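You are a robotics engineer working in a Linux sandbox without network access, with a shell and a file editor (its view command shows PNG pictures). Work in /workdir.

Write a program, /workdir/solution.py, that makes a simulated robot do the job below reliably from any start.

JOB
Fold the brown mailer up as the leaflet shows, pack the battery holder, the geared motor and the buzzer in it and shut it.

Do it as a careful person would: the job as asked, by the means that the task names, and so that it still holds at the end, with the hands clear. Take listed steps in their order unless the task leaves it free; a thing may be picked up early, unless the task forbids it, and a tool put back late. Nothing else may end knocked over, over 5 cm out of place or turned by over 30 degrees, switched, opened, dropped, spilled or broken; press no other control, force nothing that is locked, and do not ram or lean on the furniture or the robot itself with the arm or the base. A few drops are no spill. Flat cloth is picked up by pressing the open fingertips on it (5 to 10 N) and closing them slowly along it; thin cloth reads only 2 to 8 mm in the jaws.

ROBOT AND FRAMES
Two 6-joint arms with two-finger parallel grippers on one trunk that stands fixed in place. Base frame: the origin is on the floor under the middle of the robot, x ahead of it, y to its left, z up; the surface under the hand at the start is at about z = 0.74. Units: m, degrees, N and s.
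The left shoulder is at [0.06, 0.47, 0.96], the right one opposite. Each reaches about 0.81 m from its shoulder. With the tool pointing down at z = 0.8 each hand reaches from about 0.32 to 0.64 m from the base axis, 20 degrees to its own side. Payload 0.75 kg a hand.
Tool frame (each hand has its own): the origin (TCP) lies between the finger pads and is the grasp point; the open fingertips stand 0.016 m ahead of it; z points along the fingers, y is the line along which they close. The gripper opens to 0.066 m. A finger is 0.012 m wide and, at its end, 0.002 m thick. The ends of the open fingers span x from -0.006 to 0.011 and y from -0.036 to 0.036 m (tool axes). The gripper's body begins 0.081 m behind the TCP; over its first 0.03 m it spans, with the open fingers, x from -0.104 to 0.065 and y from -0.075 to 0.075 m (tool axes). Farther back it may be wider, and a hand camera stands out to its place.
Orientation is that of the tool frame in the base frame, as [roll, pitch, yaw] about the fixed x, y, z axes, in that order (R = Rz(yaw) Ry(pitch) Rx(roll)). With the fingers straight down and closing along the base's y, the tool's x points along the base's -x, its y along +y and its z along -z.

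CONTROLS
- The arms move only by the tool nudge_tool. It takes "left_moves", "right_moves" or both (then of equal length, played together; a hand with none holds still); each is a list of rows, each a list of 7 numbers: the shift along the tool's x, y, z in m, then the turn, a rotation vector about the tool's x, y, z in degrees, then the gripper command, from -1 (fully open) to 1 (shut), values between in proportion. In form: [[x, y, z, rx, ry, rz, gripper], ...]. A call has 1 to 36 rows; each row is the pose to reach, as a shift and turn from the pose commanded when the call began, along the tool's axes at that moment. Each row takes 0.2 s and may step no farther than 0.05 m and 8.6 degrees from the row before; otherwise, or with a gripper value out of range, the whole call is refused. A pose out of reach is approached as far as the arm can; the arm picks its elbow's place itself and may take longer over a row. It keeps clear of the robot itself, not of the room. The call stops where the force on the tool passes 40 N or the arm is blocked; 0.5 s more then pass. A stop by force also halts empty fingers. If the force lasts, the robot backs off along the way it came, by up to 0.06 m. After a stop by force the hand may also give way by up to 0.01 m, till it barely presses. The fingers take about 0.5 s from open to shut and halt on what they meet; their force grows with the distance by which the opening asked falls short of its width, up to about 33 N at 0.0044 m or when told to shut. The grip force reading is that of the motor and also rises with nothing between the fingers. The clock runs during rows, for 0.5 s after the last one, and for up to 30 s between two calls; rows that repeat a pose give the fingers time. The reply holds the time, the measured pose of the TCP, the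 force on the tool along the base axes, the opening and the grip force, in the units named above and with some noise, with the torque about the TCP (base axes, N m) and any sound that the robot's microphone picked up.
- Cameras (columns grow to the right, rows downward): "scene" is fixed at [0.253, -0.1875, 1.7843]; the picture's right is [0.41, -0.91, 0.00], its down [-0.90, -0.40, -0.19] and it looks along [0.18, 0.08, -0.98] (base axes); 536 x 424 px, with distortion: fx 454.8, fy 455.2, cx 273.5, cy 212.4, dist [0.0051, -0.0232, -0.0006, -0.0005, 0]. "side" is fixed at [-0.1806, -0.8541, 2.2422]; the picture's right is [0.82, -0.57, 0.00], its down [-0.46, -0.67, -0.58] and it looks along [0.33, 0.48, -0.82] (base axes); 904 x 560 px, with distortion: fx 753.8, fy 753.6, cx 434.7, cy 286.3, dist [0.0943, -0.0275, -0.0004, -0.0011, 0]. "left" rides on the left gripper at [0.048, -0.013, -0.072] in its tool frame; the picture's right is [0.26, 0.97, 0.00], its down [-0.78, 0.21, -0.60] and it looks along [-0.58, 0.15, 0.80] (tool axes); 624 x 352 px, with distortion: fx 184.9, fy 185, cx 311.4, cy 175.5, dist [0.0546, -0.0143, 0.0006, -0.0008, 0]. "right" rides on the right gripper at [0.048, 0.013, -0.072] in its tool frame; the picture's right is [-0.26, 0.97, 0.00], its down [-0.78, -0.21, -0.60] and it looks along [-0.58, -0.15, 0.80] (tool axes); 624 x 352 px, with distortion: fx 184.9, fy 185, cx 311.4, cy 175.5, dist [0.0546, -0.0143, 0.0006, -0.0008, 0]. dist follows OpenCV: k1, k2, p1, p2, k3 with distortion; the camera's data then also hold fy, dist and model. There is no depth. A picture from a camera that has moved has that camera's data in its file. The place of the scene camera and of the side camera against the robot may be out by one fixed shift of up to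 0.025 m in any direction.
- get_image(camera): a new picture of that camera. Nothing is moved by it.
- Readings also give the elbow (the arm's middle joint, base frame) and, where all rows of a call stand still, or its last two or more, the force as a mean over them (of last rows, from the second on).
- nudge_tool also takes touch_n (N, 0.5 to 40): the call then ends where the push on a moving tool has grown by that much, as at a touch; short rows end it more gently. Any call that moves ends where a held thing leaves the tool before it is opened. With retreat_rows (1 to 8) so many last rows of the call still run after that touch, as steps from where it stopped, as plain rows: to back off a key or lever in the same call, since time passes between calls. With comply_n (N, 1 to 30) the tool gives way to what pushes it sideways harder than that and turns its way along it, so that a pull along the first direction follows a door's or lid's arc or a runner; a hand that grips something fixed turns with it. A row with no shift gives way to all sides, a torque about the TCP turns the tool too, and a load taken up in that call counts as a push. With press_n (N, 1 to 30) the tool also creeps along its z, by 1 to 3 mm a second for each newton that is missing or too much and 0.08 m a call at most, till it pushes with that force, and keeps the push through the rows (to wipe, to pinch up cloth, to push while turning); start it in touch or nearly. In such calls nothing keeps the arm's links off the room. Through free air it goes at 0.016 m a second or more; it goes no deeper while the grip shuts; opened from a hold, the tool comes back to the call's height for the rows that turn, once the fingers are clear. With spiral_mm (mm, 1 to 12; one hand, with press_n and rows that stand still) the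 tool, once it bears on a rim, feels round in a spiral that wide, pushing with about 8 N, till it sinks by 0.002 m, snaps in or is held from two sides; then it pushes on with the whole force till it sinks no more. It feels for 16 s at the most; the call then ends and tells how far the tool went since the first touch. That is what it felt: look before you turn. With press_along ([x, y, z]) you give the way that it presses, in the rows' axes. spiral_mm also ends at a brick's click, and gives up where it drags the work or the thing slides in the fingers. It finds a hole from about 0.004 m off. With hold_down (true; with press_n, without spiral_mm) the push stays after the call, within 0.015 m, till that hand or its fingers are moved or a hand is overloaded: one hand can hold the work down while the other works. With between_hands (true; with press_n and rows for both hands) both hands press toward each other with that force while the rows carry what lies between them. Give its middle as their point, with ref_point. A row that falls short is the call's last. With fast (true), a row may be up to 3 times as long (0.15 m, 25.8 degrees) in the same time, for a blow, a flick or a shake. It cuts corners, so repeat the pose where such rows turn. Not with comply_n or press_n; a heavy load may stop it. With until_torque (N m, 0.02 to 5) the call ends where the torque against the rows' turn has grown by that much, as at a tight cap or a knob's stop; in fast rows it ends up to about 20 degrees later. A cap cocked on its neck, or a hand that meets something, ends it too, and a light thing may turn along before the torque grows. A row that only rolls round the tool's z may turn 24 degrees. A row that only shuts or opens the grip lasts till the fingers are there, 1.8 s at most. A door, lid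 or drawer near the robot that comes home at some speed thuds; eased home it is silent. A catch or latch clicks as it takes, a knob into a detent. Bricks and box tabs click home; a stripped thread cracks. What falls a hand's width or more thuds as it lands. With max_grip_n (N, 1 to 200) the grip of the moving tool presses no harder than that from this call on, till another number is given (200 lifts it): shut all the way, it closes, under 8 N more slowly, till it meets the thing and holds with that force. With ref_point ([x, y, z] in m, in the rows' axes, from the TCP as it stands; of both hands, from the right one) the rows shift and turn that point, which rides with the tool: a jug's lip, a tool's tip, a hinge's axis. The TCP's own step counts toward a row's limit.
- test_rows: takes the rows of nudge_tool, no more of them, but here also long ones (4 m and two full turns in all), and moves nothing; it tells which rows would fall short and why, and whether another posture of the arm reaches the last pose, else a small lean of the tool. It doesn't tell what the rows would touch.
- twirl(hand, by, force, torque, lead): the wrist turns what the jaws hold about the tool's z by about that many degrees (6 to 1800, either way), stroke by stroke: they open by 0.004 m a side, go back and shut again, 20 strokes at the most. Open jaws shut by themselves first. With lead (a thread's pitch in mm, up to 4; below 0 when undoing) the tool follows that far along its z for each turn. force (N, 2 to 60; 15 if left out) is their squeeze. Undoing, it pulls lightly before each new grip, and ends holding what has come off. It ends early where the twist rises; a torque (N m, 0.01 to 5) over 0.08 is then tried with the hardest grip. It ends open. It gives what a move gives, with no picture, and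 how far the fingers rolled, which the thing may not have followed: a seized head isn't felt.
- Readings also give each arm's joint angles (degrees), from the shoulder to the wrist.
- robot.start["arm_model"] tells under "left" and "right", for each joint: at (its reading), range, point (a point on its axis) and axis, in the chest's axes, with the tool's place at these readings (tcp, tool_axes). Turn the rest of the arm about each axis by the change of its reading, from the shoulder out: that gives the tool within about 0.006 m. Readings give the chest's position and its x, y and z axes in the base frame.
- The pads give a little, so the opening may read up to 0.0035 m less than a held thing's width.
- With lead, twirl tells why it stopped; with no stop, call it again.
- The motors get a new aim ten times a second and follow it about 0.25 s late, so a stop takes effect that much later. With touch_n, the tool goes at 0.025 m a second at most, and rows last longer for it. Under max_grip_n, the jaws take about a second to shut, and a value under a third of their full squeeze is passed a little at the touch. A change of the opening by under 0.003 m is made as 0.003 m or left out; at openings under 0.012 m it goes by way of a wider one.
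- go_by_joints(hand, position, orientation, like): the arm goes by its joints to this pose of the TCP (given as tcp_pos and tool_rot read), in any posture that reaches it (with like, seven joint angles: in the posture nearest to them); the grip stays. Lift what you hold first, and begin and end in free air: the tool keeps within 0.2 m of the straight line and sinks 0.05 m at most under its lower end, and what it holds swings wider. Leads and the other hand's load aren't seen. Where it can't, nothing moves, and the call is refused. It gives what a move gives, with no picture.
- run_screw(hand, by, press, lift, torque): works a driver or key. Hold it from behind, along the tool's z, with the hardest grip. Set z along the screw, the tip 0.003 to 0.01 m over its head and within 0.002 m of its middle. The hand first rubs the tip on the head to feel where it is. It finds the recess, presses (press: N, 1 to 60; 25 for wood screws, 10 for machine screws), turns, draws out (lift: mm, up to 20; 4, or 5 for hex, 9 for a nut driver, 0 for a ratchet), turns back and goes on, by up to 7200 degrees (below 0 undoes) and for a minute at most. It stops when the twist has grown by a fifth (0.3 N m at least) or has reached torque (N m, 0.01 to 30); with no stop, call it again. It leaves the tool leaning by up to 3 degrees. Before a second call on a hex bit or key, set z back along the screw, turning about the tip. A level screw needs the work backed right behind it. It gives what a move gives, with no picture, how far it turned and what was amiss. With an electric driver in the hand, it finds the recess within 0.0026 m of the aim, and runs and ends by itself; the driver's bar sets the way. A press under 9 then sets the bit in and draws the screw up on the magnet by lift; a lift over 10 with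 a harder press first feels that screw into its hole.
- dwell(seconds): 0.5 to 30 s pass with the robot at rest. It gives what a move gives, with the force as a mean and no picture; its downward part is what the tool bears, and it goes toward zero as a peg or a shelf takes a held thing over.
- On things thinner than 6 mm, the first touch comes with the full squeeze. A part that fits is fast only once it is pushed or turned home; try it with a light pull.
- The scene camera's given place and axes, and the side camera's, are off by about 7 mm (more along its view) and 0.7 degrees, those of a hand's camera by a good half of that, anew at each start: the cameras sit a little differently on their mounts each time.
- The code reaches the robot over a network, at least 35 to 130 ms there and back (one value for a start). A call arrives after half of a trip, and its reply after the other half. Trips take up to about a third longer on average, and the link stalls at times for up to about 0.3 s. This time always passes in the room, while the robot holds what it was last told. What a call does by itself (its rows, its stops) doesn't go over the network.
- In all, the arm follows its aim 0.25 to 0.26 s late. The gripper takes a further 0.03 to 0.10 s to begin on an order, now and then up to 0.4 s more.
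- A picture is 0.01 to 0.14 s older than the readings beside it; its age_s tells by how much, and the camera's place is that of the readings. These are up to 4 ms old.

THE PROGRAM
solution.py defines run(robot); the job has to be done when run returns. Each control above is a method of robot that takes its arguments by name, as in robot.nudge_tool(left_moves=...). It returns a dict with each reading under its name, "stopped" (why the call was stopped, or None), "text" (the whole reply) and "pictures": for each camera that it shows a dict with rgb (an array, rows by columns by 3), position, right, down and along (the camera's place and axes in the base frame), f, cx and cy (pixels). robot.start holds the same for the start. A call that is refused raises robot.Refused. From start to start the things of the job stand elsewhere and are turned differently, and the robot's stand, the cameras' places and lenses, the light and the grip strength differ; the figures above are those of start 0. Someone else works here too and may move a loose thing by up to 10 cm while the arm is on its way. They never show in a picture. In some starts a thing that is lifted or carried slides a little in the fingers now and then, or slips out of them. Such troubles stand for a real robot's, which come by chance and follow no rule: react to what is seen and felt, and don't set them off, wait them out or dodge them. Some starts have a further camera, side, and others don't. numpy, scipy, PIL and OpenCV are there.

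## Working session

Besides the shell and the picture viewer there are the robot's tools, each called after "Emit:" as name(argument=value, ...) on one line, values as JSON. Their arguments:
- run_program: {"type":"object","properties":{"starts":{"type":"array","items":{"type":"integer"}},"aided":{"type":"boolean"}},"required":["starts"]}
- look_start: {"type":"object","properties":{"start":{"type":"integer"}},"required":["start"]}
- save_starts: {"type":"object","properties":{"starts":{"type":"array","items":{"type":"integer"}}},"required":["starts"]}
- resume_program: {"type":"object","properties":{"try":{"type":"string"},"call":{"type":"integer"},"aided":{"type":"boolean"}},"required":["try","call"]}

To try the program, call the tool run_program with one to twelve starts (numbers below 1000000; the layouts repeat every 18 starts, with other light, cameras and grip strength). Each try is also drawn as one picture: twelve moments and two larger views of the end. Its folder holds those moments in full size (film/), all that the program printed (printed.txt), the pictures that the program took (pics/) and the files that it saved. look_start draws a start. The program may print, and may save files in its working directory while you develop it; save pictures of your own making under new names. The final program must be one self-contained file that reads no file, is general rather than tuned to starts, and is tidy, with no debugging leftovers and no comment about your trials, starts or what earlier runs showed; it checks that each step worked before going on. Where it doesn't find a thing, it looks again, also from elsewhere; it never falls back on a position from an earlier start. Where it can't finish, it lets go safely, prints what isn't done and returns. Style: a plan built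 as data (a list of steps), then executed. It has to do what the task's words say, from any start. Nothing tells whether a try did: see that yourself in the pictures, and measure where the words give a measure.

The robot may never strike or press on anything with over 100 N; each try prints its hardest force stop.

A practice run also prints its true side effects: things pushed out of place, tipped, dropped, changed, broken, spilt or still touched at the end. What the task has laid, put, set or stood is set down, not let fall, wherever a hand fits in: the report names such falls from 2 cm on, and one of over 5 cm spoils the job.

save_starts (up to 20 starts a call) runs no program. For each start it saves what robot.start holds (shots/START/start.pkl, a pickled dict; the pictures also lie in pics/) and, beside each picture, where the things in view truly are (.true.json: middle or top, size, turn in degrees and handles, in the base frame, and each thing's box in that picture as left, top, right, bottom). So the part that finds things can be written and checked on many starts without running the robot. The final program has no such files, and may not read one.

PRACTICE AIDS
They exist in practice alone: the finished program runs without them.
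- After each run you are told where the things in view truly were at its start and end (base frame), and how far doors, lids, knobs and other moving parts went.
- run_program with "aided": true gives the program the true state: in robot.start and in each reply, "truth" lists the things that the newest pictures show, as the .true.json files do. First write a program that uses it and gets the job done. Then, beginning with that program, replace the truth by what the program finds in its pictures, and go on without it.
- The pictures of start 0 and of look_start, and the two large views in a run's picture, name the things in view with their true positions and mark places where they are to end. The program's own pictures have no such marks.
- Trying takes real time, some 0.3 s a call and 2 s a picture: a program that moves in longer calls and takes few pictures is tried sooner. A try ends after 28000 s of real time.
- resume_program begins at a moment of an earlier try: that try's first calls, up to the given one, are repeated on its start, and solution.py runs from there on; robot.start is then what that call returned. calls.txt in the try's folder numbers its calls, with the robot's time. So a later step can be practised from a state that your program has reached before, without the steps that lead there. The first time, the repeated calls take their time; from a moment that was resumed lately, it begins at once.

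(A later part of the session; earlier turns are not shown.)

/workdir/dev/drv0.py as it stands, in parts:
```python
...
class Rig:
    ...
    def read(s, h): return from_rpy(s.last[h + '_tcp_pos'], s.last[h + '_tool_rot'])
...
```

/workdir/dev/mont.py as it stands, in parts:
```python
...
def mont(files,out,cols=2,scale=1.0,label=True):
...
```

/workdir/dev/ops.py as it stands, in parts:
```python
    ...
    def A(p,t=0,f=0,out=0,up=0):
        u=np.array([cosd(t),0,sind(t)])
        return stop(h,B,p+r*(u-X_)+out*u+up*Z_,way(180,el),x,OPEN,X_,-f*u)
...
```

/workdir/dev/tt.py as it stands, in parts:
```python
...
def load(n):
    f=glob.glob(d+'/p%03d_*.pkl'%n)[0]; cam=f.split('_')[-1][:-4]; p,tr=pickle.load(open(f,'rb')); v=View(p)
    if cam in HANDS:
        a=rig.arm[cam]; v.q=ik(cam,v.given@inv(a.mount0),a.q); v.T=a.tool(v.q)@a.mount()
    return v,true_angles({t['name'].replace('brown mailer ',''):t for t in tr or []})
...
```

View /tmp/a.png

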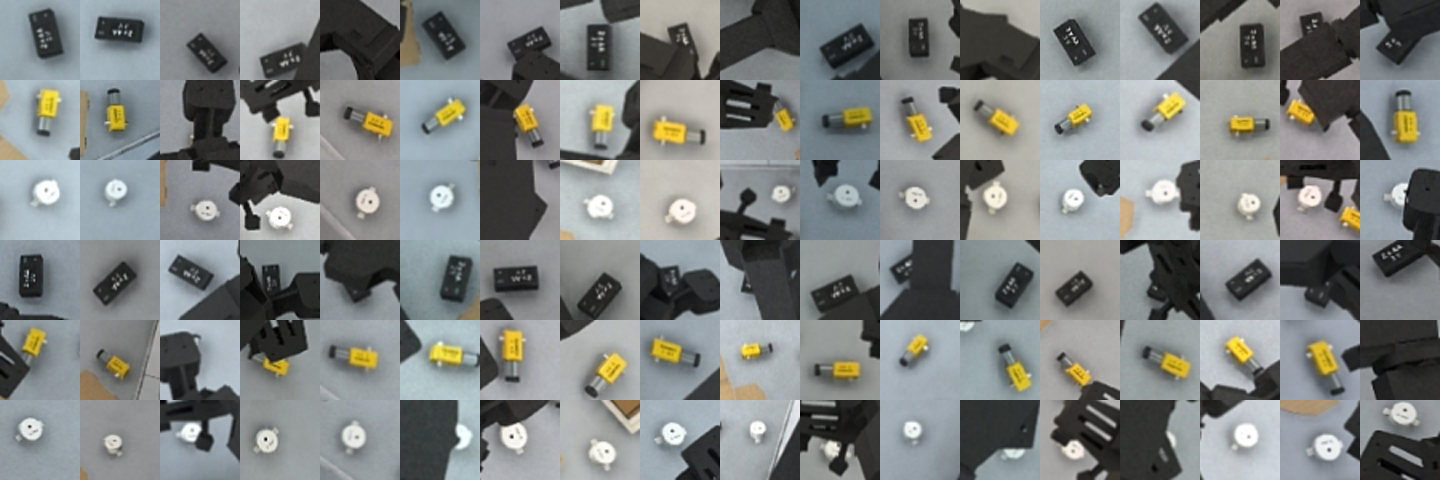

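```bash
mkdir -p /workdir/src; cd /workdir/src; cat > 00_head.py <<'EOF'
"""Folds the brown mailer, packs the battery holder, the geared motor and the buzzer in it, and shuts it.

The job is the list of steps that build_plan() returns; execute() runs each step until its check holds.
Card springs back to about 0.6 of a fold that was held for a while, so creases are over-folded and held.

The box frame has its origin under the middle of the mailer's base, X to the right, Y toward the lid, Z up.
Lengths are in metres and forces in newtons. Crease angles and tool leans are in degrees, the rest in radians.
"""
from collections import namedtuple
from functools import partial
from itertools import product

import cv2
import numpy as np
from scipy.spatial.transform import Rotation

TABLE = 0.74
HANDS = ('left', 'right')
OWN = {'left': -1, 'right': 1}
OTHER = {'left': 'right', 'right': 'left'}
EX, EY, EZ = np.eye(3)


class Trouble(Exception):
    """A move or a look that did not go as meant."""


# ---------------------------------------------------------------- geometry

def sind(a):
    return np.sin(np.radians(a))


def cosd(a):
    return np.cos(np.radians(a))


def unit(v):
    return np.asarray(v, float) / (np.linalg.norm(v) + 1e-12)


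def ry(a):
    c, s = np.cos(a), np.sin(a)
    return np.array([[c, 0, s], [0, 1, 0], [-s, 0, c]])


def rz(a):
    c, s = np.cos(a), np.sin(a)
    return np.array([[c, -s, 0], [s, c, 0], [0, 0, 1]])


def turn(vector):
    return cv2.Rodrigues(np.array(vector, float))[0]


def pose(R=np.eye(3), p=(0, 0, 0)):
    T = np.eye(4)
    T[:3, :3], T[:3, 3] = R, p
    return T


def inv(T):
    return pose(T[:3, :3].T, -T[:3, :3].T @ T[:3, 3])


def apply(T, points):
    return np.asarray(points, float) @ T[:3, :3].T + T[:3, 3]


def exp6(v):
    return pose(turn(v[3:]), v[:3])


def log6(T):
    return np.r_[T[:3, 3], Rotation.from_matrix(T[:3, :3]).as_rotvec()]


def flat(x, y, yaw):
    """A frame that lies on the table."""
    return pose(rz(yaw), [x, y, TABLE])


def heading(T):
    return np.arctan2(T[1, 0], T[0, 0])


def between(A, B, share):
    """The frame on the table that lies this share of the way from A to B."""
    x, y = A[:2, 3] + share * (B[:2, 3] - A[:2, 3])
    return flat(x, y, heading(A) + share * heading(inv(A) @ B))


def apart(A, B):
    """How far two frames on the table differ, in metres and degrees."""
    return np.linalg.norm(A[:2, 3] - B[:2, 3]), abs(np.degrees(heading(inv(A) @ B)))


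def solve(residual, x, sigma, scale):
    """Robust least squares from x on, with a prior of spread sigma about zero."""
    prior = 1 / np.asarray(sigma, float) ** 2
    for k in range(4):
        r = residual(x)
        if k % 2 == 0:
            J = np.stack([(residual(x + e) - r) / 1e-6 for e in 1e-6 * np.eye(len(x))], 1)
        w = 1 / (1 + (r / scale) ** 2)
        x = x - np.linalg.solve(J.T @ (J * w[:, None]) + np.diag(prior), J.T @ (w * r) + prior * x)
    return x


EOF
cat > 10_card.py <<'EOF'
# ---------------------------------------------------------------- the mailer's shape

MID = 0.0015                       # half the card's thickness
WALL_Y, WALL_HEIGHT = 0.059, 0.068  # the creases of the front and back walls, and the walls' height
SIDE_X, INNER_X, SIDE_END = 0.0983, 0.1732, 0.24
TUCK_Y, TUCK_END = 0.241, 0.303

Panel = namedtuple('Panel', 'parent pin axis outline')


def cut_panels():
    """The panels of the flat blank, each with the crease by which it hangs on its parent."""
    def mirrored(half):
        return np.r_[half, (np.array(half) * [-1, 1])[::-1]]

    cuts = {  # millimetres: parent, a point of the crease, the way the panel lies from it, outline
        'base': (None, (0, 0), (0, 0), mirrored([(98.3, -59), (98.3, 59)])),
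        'front': ('base', (0, -59), (0, -1), mirrored([(3, -116.5), (9, -121), (11, -127), (95, -127), (95, -59)])),
        'back': ('base', (0, 59), (0, 1), mirrored([(95, 59), (95, 127)])),
        'lid': ('back', (0, 127), (0, 1), mirrored([(87.5, 127), (87.5, 241)])),
        'tuck': ('lid', (0, 241), (0, 1), mirrored([(81.5, 241), (81.5, 288), (77, 298), (66, 303)]))}
    ear = np.array([(95, 62), (145, 62), (148, 65), (148, 111.5), (124, 124), (95, 124.5)])
    right_half = {
        'outer': ('base', 98.3, [(98.3, -60), (166.3, -60), (166.3, 60), (98.3, 60)]),
        'top': ('outer', 166.3, [(166.3, -57), (173.2, -57), (173.2, 57), (166.3, 57)]),
        'inner': ('top', 173.2, [(173.2, -57), (240, -53), (240, 53), (173.2, 57)]),
        'front ear': ('front', 95, (ear * [1, -1])[::-1]),
        'back ear': ('back', 95, ear),
        'wing': ('lid', 87.5, [(87.5, 130), (100, 132.5), (113, 141), (128, 156), (144, 180), (144.3, 213),
                               (87.5, 236)])}
    for (side, s), (name, (parent, x, outline)) in product(OWN.items(), right_half.items()):
        parent = f'{side} {parent}' if parent in right_half else parent
        cuts[f'{side} {name}'] = (parent, (s * x, 0), (s, 0), (np.array(outline) * [s, 1])[::s])
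    return {name: Panel(parent, np.r_[np.array(pin) * 1e-3, MID], np.cross([*lies, 0], EZ), outline * 1e-3)
            for name, (parent, pin, lies, outline) in cuts.items()}


PANELS = cut_panels()
NAMES = list(PANELS)
CREASES = NAMES[1:]
CORNERS = np.concatenate([np.c_[p.outline, np.zeros(len(p.outline))] for p in PANELS.values()])


def lineage(name):
    return [] if name == 'base' else [name] + lineage(PANELS[name].parent)


CARRIES = np.array([[crease in lineage(name) for crease in CREASES] for name in NAMES])


def frames(angles):
    """Where each panel of the flat blank goes in the box frame at these crease angles."""
    out = {'base': np.eye(4)}
    for name in CREASES:
        parent, pin, axis, _ = PANELS[name]
        R = turn(axis * np.radians(angles.get(name, 0.0)))
        out[name] = out[parent] @ pose(R, pin - R @ pin)
    return out


def outside(name, angles, x, y, gap=0.0):
    """The point that stands gap off a panel's outer face, at (x, y) of the flat blank."""
    return apply(frames(angles)[name], [x, y, -gap])


def draw_blank(B, pixel, shape):
    """A picture of the flat blank at B that holds each panel's number, and -1 beside it."""
    picture = np.full(shape, -1, np.int16)
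    for i, panel in enumerate(PANELS.values()):
        outline = pixel(panel.outline @ B[:2, :2].T + B[:2, 3])
        cv2.fillPoly(picture, [np.round(8 * outline).astype(np.int32)], i, shift=3)
    return picture


LABELS = draw_blank(np.eye(4), lambda p: p * 1e3 + 350, (700, 700))


def panel_at(points):
    cell = np.clip(np.round(points * 1e3 + 350), 0, 699).astype(int)
    return LABELS[cell[..., 1], cell[..., 0]]


EOF
cat > 20_view.py <<'EOF'
# ---------------------------------------------------------------- pictures

def sample(picture, uv):
    """The picture's values at a two-dimensional array of pixels; nan beyond its rim."""
    uv = uv.astype(np.float32)
    return cv2.remap(picture, uv[..., 0], uv[..., 1], cv2.INTER_LINEAR,
                     borderMode=cv2.BORDER_CONSTANT, borderValue=np.nan)


def ramp(values, low, high):
    return np.clip((values - low) / (high - low), 0, 1).astype(np.float32)


class View:
    """A picture and its camera. Colours are reckoned against the grey of the table."""

    def __init__(self, picture):
        self.focal = np.array([picture['f'], picture.get('fy', picture['f'])])
        self.centre = np.array([picture['cx'], picture['cy']])
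        self.dist = np.array(picture.get('dist', np.zeros(5)), float)
        U, _, V = np.linalg.svd(np.c_[picture['right'], picture['down'], picture['along']])
        self.given = self.T = pose(U @ V, picture['position'])
        rgb = cv2.GaussianBlur(np.asarray(picture['rgb'], np.float32), (0, 0), 0.7)
        self.size = np.array(rgb.shape[1::-1])
        level = rgb.mean(-1)
        grey = (np.ptp(rgb, axis=-1) < 0.27 * level) & (level > 0.55 * np.percentile(level, 90))
        table = np.median(rgb[grey], 0) if grey.mean() > 0.02 else np.percentile(level, 85)
        red, green, blue = np.moveaxis(rgb / np.float32(table), -1, 0)
        self.light = (red + green + blue) / 3
        self.warmth = (red - blue) / (3 * self.light + 0.2)
        self.yellow = (green - blue) / (3 * self.light + 0.2)
        self.brown = ramp(self.warmth, 0.08, 0.13)
        self.bare = (1 - self.brown) * ramp(self.light, 0.5, 0.65)

    def pixel(self, X):
        """The pixels of points that are given in the camera's frame."""
        z = np.maximum(X[..., 2], 1e-4)
        x, y = X[..., 0] / z, X[..., 1] / z
        k1, k2, p1, p2, k3 = self.dist
        r2 = np.minimum(x * x + y * y, 4.2)
        gain = 1 + r2 * (k1 + r2 * (k2 + r2 * k3))
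        return np.stack([x * gain + 2 * p1 * x * y + p2 * (r2 + 2 * x * x),
                         y * gain + p1 * (r2 + 2 * y * y) + 2 * p2 * x * y], -1) * self.focal + self.centre

    def project(self, points, T=None):
        return self.pixel(apply(inv(self.T if T is None else T), points))

    def holds(self, uv, rim=5):
        return (uv >= rim).all(-1) & (uv < self.size - rim).all(-1)

    def rays(self, uv):
        K = np.array([[self.focal[0], 0, self.centre[0]], [0, self.focal[1], self.centre[1]], [0, 0, 1]])
        xy = cv2.undistortPointsIter(np.asarray(uv, float).reshape(-1, 1, 2), K, self.dist, None, None,
                                     (cv2.TERM_CRITERIA_COUNT, 20, 0)).reshape(-1, 2)
        return np.c_[xy, np.ones(len(xy))]


class Grid:
    """Square cells over a part of the table; columns run along x and rows along y."""

    def __init__(self, low, high, cell):
        self.low, self.cell = np.array(low, float), cell
        self.points = np.stack(np.meshgrid(*(np.arange(a, b, cell) for a, b in zip(low, high))), -1)
        self.shape = self.points.shape[:2]

    def pixel(self, points):
        return (points - self.low) / self.cell

    def seen(self, view, picture, height=0.0):
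        """One of a view's pictures as it would look from above, if all in it lay at this height."""
        return sample(picture, view.project(np.dstack([self.points, np.full(self.shape, TABLE + height)])))

    def match(self, layers, stencils):
        """The best score of the stencils on the layers, and the place where they get it."""
        score = sum(cv2.filter2D(np.nan_to_num(layer), -1, stencil.astype(np.float32),
                                 borderType=cv2.BORDER_CONSTANT) for layer, stencil in zip(layers, stencils))
        return score.max(), self.points[np.unravel_index(score.argmax(), self.shape)]


WORKSPACE = ((0.1, -0.75), (0.95, 0.75))


def find_blank(view, grid, yaws):
    """The rough place of the flat blank, and the share of it that the view shows there."""
    card = grid.seen(view, view.brown - view.bare)
    n = int(0.33 / grid.cell)
    found = []
    for yaw in yaws:
        shape = (draw_blank(pose(rz(yaw)), lambda p: p / grid.cell + n, (2 * n + 1,) * 2) >= 0).astype(np.float32)
        stencil = 2 * shape - cv2.dilate(shape, np.ones((5, 5)))
        score, (x, y) = grid.match([card], [stencil / np.abs(stencil).sum()])
        found.append((score, x, y, yaw))
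    score, *place = max(found)
    return flat(*place), score


EOF
cat > ../dev/ld.py <<'EOF'
import glob,pickle,json,sys,os,time
for _f in sorted(glob.glob('/workdir/src/*.py')): exec(compile(open(_f).read(),_f,'exec'))
np.set_printoptions(precision=2,suppress=True,linewidth=200)
TR=pickle.load(open('/workdir/shots/truth.pkl','rb'))
for _s in range(18): TR[_s]=TR[_s+18]={**TR[_s],**TR[_s+18]}
def start(s): return pickle.load(open('/workdir/shots/%d/start.pkl'%s,'rb'))
def trueB(s): x,y,a=TR[s%18]['brown mailer']; return flat(x,y,np.radians(a))
sys.path.insert(0,'/workdir/dev'); from mont import mont
if os.path.exists('/tmp/a.png'): os.remove('/tmp/a.png')
EOF
cd ..; python3 - <<'EOF'
exec(open('/workdir/dev/ld.py').read())
ims=[];R=[]
for s in range(36):
    v=View(start(s)['pictures']['scene']); t=time.time(); B,sc=find_blank(v,Grid(*WORKSPACE,0.005),np.radians(np.arange(0,360,3))); t=time.time()-t
    g=Grid(*WORKSPACE,0.005); m=cv2.erode((draw_blank(B,g.pixel,g.shape)>=0).astype(np.uint8),np.ones((5,5)))>0; W,L,Y=[g.seen(v,a) for a in (v.warmth,v.light,v.yellow)]; m&=L>0.6
    R.append([sc,apart(B,trueB(s))[0]*1e3,apart(B,trueB(s))[1],np.median(W[m]),np.median(L[m]),np.median(Y[m]),np.nanmax(Y),t])
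    if s%3==0: ims.append(np.nan_to_num(np.dstack([L*150,Y*900+60,W*1200+60])).clip(0,255).astype(np.uint8).transpose(1,0,2)[::-1,::-1].copy())
print(np.percentile(R,[0,10,50,90,100],axis=0)); mont(ims,'/tmp/a.png',4,1.1)
EOF
```

```text
[[ 0.64  4.12  0.    0.14  0.75  0.08  0.11  0.41]
 [ 0.69  6.32  0.    0.15  0.78  0.08  0.29  0.44]
 [ 0.78 14.82  1.    0.16  0.81  0.08  0.32  0.48]
 [ 0.83 27.02  1.    0.16  0.84  0.09  0.34  0.5 ]
 [ 0.89 43.46  2.    0.16  0.89  0.09  0.35  0.54]]
```

View /tmp/a.png

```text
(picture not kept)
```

```bash
cd /workdir && ls && ls src dev && wc -l src/*.py dev/{kin,arm,move,blank,fing,cal0,track,ops,steps,end,harness,clear,dry}.py; cat dev/mk.sh
```

```text
dev
pics
runs
shots
solution.py
src
start0
dev:
all.py
arm.py
blank.py
cal0.py
cam.py
card.py
clear.py
drv0.py
dry.py
end.py
exp1.py
exp10.py
exp11.py
exp12.py
exp13.py
exp14.py
exp15.py
exp16.py
exp17.py
exp18.py
exp19.py
exp2.py
exp20.py
exp21.py
exp22.py
exp23.py
exp24.py
exp25.py
exp26.py
exp27.py
exp28.py
exp29.py
exp3.py
exp30.py
exp31.py
exp32.py
exp4.py
exp5.py
exp6.py
exp7.py
exp8.py
exp9.py
fing.py
fiterr.py
harness.py
kin.py
lay.py
ld.py
lg.py
mk.sh
mont.py
move.py
ops.py
ops0.py
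ortho.py
regall.py
side.py
steps.py
stiff.py
track.py
tt.py
util.py
v.py
z.py

src:
00_head.py
10_card.py
20_view.py
  109 src/00_head.py
   82 src/10_card.py
   96 src/20_view.py
   51 dev/kin.py
  109 dev/arm.py
   90 dev/move.py
   62 dev/blank.py
   29 dev/fing.py
   40 dev/cal0.py
   90 dev/track.py
   93 dev/ops.py
   68 dev/steps.py
   39 dev/end.py
   69 dev/harness.py
   34 dev/clear.py
   56 dev/dry.py
 1117 total
#!/bin/bash
cd /workdir; cat dev/kin.py dev/cam.py dev/blank.py dev/fing.py dev/arm.py dev/cal0.py dev/harness.py dev/util.py dev/move.py dev/card.py dev/track.py dev/ops.py "$@" > solution.py; python3 -c "import ast;ast.parse(open('solution.py').read())"
```

```bash
cd /workdir && cat src/00_head.py src/10_card.py src/20_view.py dev/ld.py
```

```text
"""Folds the brown mailer, packs the battery holder, the geared motor and the buzzer in it, and shuts it.

The job is the list of steps that build_plan() returns; execute() runs each step until its check holds.
Card springs back to about 0.6 of a fold that was held for a while, so creases are over-folded and held.

The box frame has its origin under the middle of the mailer's base, X to the right, Y toward the lid, Z up.
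Lengths are in metres and forces in newtons. Crease angles and tool leans are in degrees, the rest in radians.
"""
from collections import namedtuple
from functools import partial
from itertools import product

import cv2
import numpy as np
from scipy.spatial.transform import Rotation

TABLE = 0.74
HANDS = ('left', 'right')
OWN = {'left': -1, 'right': 1}
OTHER = {'left': 'right', 'right': 'left'}
EX, EY, EZ = np.eye(3)


class Trouble(Exception):
    """A move or a look that did not go as meant."""


# ---------------------------------------------------------------- geometry

def sind(a):
    return np.sin(np.radians(a))


def cosd(a):
    return np.cos(np.radians(a))


def unit(v):
    return np.asarray(v, float) / (np.linalg.norm(v) + 1e-12)


def ry(a):
    c, s = np.cos(a), np.sin(a)
    return np.array([[c, 0, s], [0, 1, 0], [-s, 0, c]])


def rz(a):
    c, s = np.cos(a), np.sin(a)
    return np.array([[c, -s, 0], [s, c, 0], [0, 0, 1]])


def turn(vector):
    return cv2.Rodrigues(np.array(vector, float))[0]


def pose(R=np.eye(3), p=(0, 0, 0)):
    T = np.eye(4)
    T[:3, :3], T[:3, 3] = R, p
    return T


def inv(T):
    return pose(T[:3, :3].T, -T[:3, :3].T @ T[:3, 3])


def apply(T, points):
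    return np.asarray(points, float) @ T[:3, :3].T + T[:3, 3]


def exp6(v):
    return pose(turn(v[3:]), v[:3])


def log6(T):
    return np.r_[T[:3, 3], Rotation.from_matrix(T[:3, :3]).as_rotvec()]


def flat(x, y, yaw):
    """A frame that lies on the table."""
    return pose(rz(yaw), [x, y, TABLE])


def heading(T):
    return np.arctan2(T[1, 0], T[0, 0])


def between(A, B, share):
    """The frame on the table that lies this share of the way from A to B."""
    x, y = A[:2, 3] + share * (B[:2, 3] - A[:2, 3])
    return flat(x, y, heading(A) + share * heading(inv(A) @ B))


def apart(A, B):
    """How far two frames on the table differ, in metres and degrees."""
    return np.linalg.norm(A[:2, 3] - B[:2, 3]), abs(np.degrees(heading(inv(A) @ B)))


def solve(residual, x, sigma, scale):
    """Robust least squares from x on, with a prior of spread sigma about zero."""
    prior = 1 / np.asarray(sigma, float) ** 2
    for k in range(4):
        r = residual(x)
        if k % 2 == 0:
            J = np.stack([(residual(x + e) - r) / 1e-6 for e in 1e-6 * np.eye(len(x))], 1)
        w = 1 / (1 + (r / scale) ** 2)
        x = x - np.linalg.solve(J.T @ (J * w[:, None]) + np.diag(prior), J.T @ (w * r) + prior * x)
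    return x


# ---------------------------------------------------------------- the mailer's shape

MID = 0.0015                       # half the card's thickness
WALL_Y, WALL_HEIGHT = 0.059, 0.068  # the creases of the front and back walls, and the walls' height
SIDE_X, INNER_X, SIDE_END = 0.0983, 0.1732, 0.24
TUCK_Y, TUCK_END = 0.241, 0.303

Panel = namedtuple('Panel', 'parent pin axis outline')


def cut_panels():
    """The panels of the flat blank, each with the crease by which it hangs on its parent."""
    def mirrored(half):
        return np.r_[half, (np.array(half) * [-1, 1])[::-1]]

    cuts = {  # millimetres: parent, a point of the crease, the way the panel lies from it, outline
        'base': (None, (0, 0), (0, 0), mirrored([(98.3, -59), (98.3, 59)])),
        'front': ('base', (0, -59), (0, -1), mirrored([(3, -116.5), (9, -121), (11, -127), (95, -127), (95, -59)])),
        'back': ('base', (0, 59), (0, 1), mirrored([(95, 59), (95, 127)])),
        'lid': ('back', (0, 127), (0, 1), mirrored([(87.5, 127), (87.5, 241)])),
        'tuck': ('lid', (0, 241), (0, 1), mirrored([(81.5, 241), (81.5, 288), (77, 298), (66, 303)]))}
    ear = np.array([(95, 62), (145, 62), (148, 65), (148, 111.5), (124, 124), (95, 124.5)])
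    right_half = {
        'outer': ('base', 98.3, [(98.3, -60), (166.3, -60), (166.3, 60), (98.3, 60)]),
        'top': ('outer', 166.3, [(166.3, -57), (173.2, -57), (173.2, 57), (166.3, 57)]),
        'inner': ('top', 173.2, [(173.2, -57), (240, -53), (240, 53), (173.2, 57)]),
        'front ear': ('front', 95, (ear * [1, -1])[::-1]),
        'back ear': ('back', 95, ear),
        'wing': ('lid', 87.5, [(87.5, 130), (100, 132.5), (113, 141), (128, 156), (144, 180), (144.3, 213),
                               (87.5, 236)])}
    for (side, s), (name, (parent, x, outline)) in product(OWN.items(), right_half.items()):
        parent = f'{side} {parent}' if parent in right_half else parent
        cuts[f'{side} {name}'] = (parent, (s * x, 0), (s, 0), (np.array(outline) * [s, 1])[::s])
    return {name: Panel(parent, np.r_[np.array(pin) * 1e-3, MID], np.cross([*lies, 0], EZ), outline * 1e-3)
            for name, (parent, pin, lies, outline) in cuts.items()}


PANELS = cut_panels()
NAMES = list(PANELS)
CREASES = NAMES[1:]
CORNERS = np.concatenate([np.c_[p.outline, np.zeros(len(p.outline))] for p in PANELS.values()])


def lineage(name):
    return [] if name == 'base' else [name] + lineage(PANELS[name].parent)


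CARRIES = np.array([[crease in lineage(name) for crease in CREASES] for name in NAMES])


def frames(angles):
    """Where each panel of the flat blank goes in the box frame at these crease angles."""
    out = {'base': np.eye(4)}
    for name in CREASES:
        parent, pin, axis, _ = PANELS[name]
        R = turn(axis * np.radians(angles.get(name, 0.0)))
        out[name] = out[parent] @ pose(R, pin - R @ pin)
    return out


def outside(name, angles, x, y, gap=0.0):
    """The point that stands gap off a panel's outer face, at (x, y) of the flat blank."""
    return apply(frames(angles)[name], [x, y, -gap])


def draw_blank(B, pixel, shape):
    """A picture of the flat blank at B that holds each panel's number, and -1 beside it."""
    picture = np.full(shape, -1, np.int16)
    for i, panel in enumerate(PANELS.values()):
        outline = pixel(panel.outline @ B[:2, :2].T + B[:2, 3])
        cv2.fillPoly(picture, [np.round(8 * outline).astype(np.int32)], i, shift=3)
    return picture


LABELS = draw_blank(np.eye(4), lambda p: p * 1e3 + 350, (700, 700))


def panel_at(points):
    cell = np.clip(np.round(points * 1e3 + 350), 0, 699).astype(int)
    return LABELS[cell[..., 1], cell[..., 0]]


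# ---------------------------------------------------------------- pictures

def sample(picture, uv):
    """The picture's values at a two-dimensional array of pixels; nan beyond its rim."""
    uv = uv.astype(np.float32)
    return cv2.remap(picture, uv[..., 0], uv[..., 1], cv2.INTER_LINEAR,
                     borderMode=cv2.BORDER_CONSTANT, borderValue=np.nan)


def ramp(values, low, high):
    return np.clip((values - low) / (high - low), 0, 1).astype(np.float32)


class View:
    """A picture and its camera. Colours are reckoned against the grey of the table."""

    def __init__(self, picture):
        self.focal = np.array([picture['f'], picture.get('fy', picture['f'])])
        self.centre = np.array([picture['cx'], picture['cy']])
        self.dist = np.array(picture.get('dist', np.zeros(5)), float)
        U, _, V = np.linalg.svd(np.c_[picture['right'], picture['down'], picture['along']])
        self.given = self.T = pose(U @ V, picture['position'])
        rgb = cv2.GaussianBlur(np.asarray(picture['rgb'], np.float32), (0, 0), 0.7)
        self.size = np.array(rgb.shape[1::-1])
        level = rgb.mean(-1)
        grey = (np.ptp(rgb, axis=-1) < 0.27 * level) & (level > 0.55 * np.percentile(level, 90))
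        table = np.median(rgb[grey], 0) if grey.mean() > 0.02 else np.percentile(level, 85)
        red, green, blue = np.moveaxis(rgb / np.float32(table), -1, 0)
        self.light = (red + green + blue) / 3
        self.warmth = (red - blue) / (3 * self.light + 0.2)
        self.yellow = (green - blue) / (3 * self.light + 0.2)
        self.brown = ramp(self.warmth, 0.08, 0.13)
        self.bare = (1 - self.brown) * ramp(self.light, 0.5, 0.65)

    def pixel(self, X):
        """The pixels of points that are given in the camera's frame."""
        z = np.maximum(X[..., 2], 1e-4)
        x, y = X[..., 0] / z, X[..., 1] / z
        k1, k2, p1, p2, k3 = self.dist
        r2 = np.minimum(x * x + y * y, 4.2)
        gain = 1 + r2 * (k1 + r2 * (k2 + r2 * k3))
        return np.stack([x * gain + 2 * p1 * x * y + p2 * (r2 + 2 * x * x),
                         y * gain + p1 * (r2 + 2 * y * y) + 2 * p2 * x * y], -1) * self.focal + self.centre

    def project(self, points, T=None):
        return self.pixel(apply(inv(self.T if T is None else T), points))

    def holds(self, uv, rim=5):
        return (uv >= rim).all(-1) & (uv < self.size - rim).all(-1)

    def rays(self, uv):
        K = np.array([[self.focal[0], 0, self.centre[0]], [0, self.focal[1], self.centre[1]], [0, 0, 1]])
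        xy = cv2.undistortPointsIter(np.asarray(uv, float).reshape(-1, 1, 2), K, self.dist, None, None,
                                     (cv2.TERM_CRITERIA_COUNT, 20, 0)).reshape(-1, 2)
        return np.c_[xy, np.ones(len(xy))]


class Grid:
    """Square cells over a part of the table; columns run along x and rows along y."""

    def __init__(self, low, high, cell):
        self.low, self.cell = np.array(low, float), cell
        self.points = np.stack(np.meshgrid(*(np.arange(a, b, cell) for a, b in zip(low, high))), -1)
        self.shape = self.points.shape[:2]

    def pixel(self, points):
        return (points - self.low) / self.cell

    def seen(self, view, picture, height=0.0):
        """One of a view's pictures as it would look from above, if all in it lay at this height."""
        return sample(picture, view.project(np.dstack([self.points, np.full(self.shape, TABLE + height)])))

    def match(self, layers, stencils):
        """The best score of the stencils on the layers, and the place where they get it."""
        score = sum(cv2.filter2D(np.nan_to_num(layer), -1, stencil.astype(np.float32),
                                 borderType=cv2.BORDER_CONSTANT) for layer, stencil in zip(layers, stencils))
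        return score.max(), self.points[np.unravel_index(score.argmax(), self.shape)]


WORKSPACE = ((0.1, -0.75), (0.95, 0.75))


def find_blank(view, grid, yaws):
    """The rough place of the flat blank, and the share of it that the view shows there."""
    card = grid.seen(view, view.brown - view.bare)
    n = int(0.33 / grid.cell)
    found = []
    for yaw in yaws:
        shape = (draw_blank(pose(rz(yaw)), lambda p: p / grid.cell + n, (2 * n + 1,) * 2) >= 0).astype(np.float32)
        stencil = 2 * shape - cv2.dilate(shape, np.ones((5, 5)))
        score, (x, y) = grid.match([card], [stencil / np.abs(stencil).sum()])
        found.append((score, x, y, yaw))
    score, *place = max(found)
    return flat(*place), score


import glob,pickle,json,sys,os,time
for _f in sorted(glob.glob('/workdir/src/*.py')): exec(compile(open(_f).read(),_f,'exec'))
np.set_printoptions(precision=2,suppress=True,linewidth=200)
TR=pickle.load(open('/workdir/shots/truth.pkl','rb'))
for _s in range(18): TR[_s]=TR[_s+18]={**TR[_s],**TR[_s+18]}
def start(s): return pickle.load(open('/workdir/shots/%d/start.pkl'%s,'rb'))
def trueB(s): x,y,a=TR[s%18]['brown mailer']; return flat(x,y,np.radians(a))
sys.path.insert(0,'/workdir/dev'); from mont import mont
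if os.path.exists('/tmp/a.png'): os.remove('/tmp/a.png')
```

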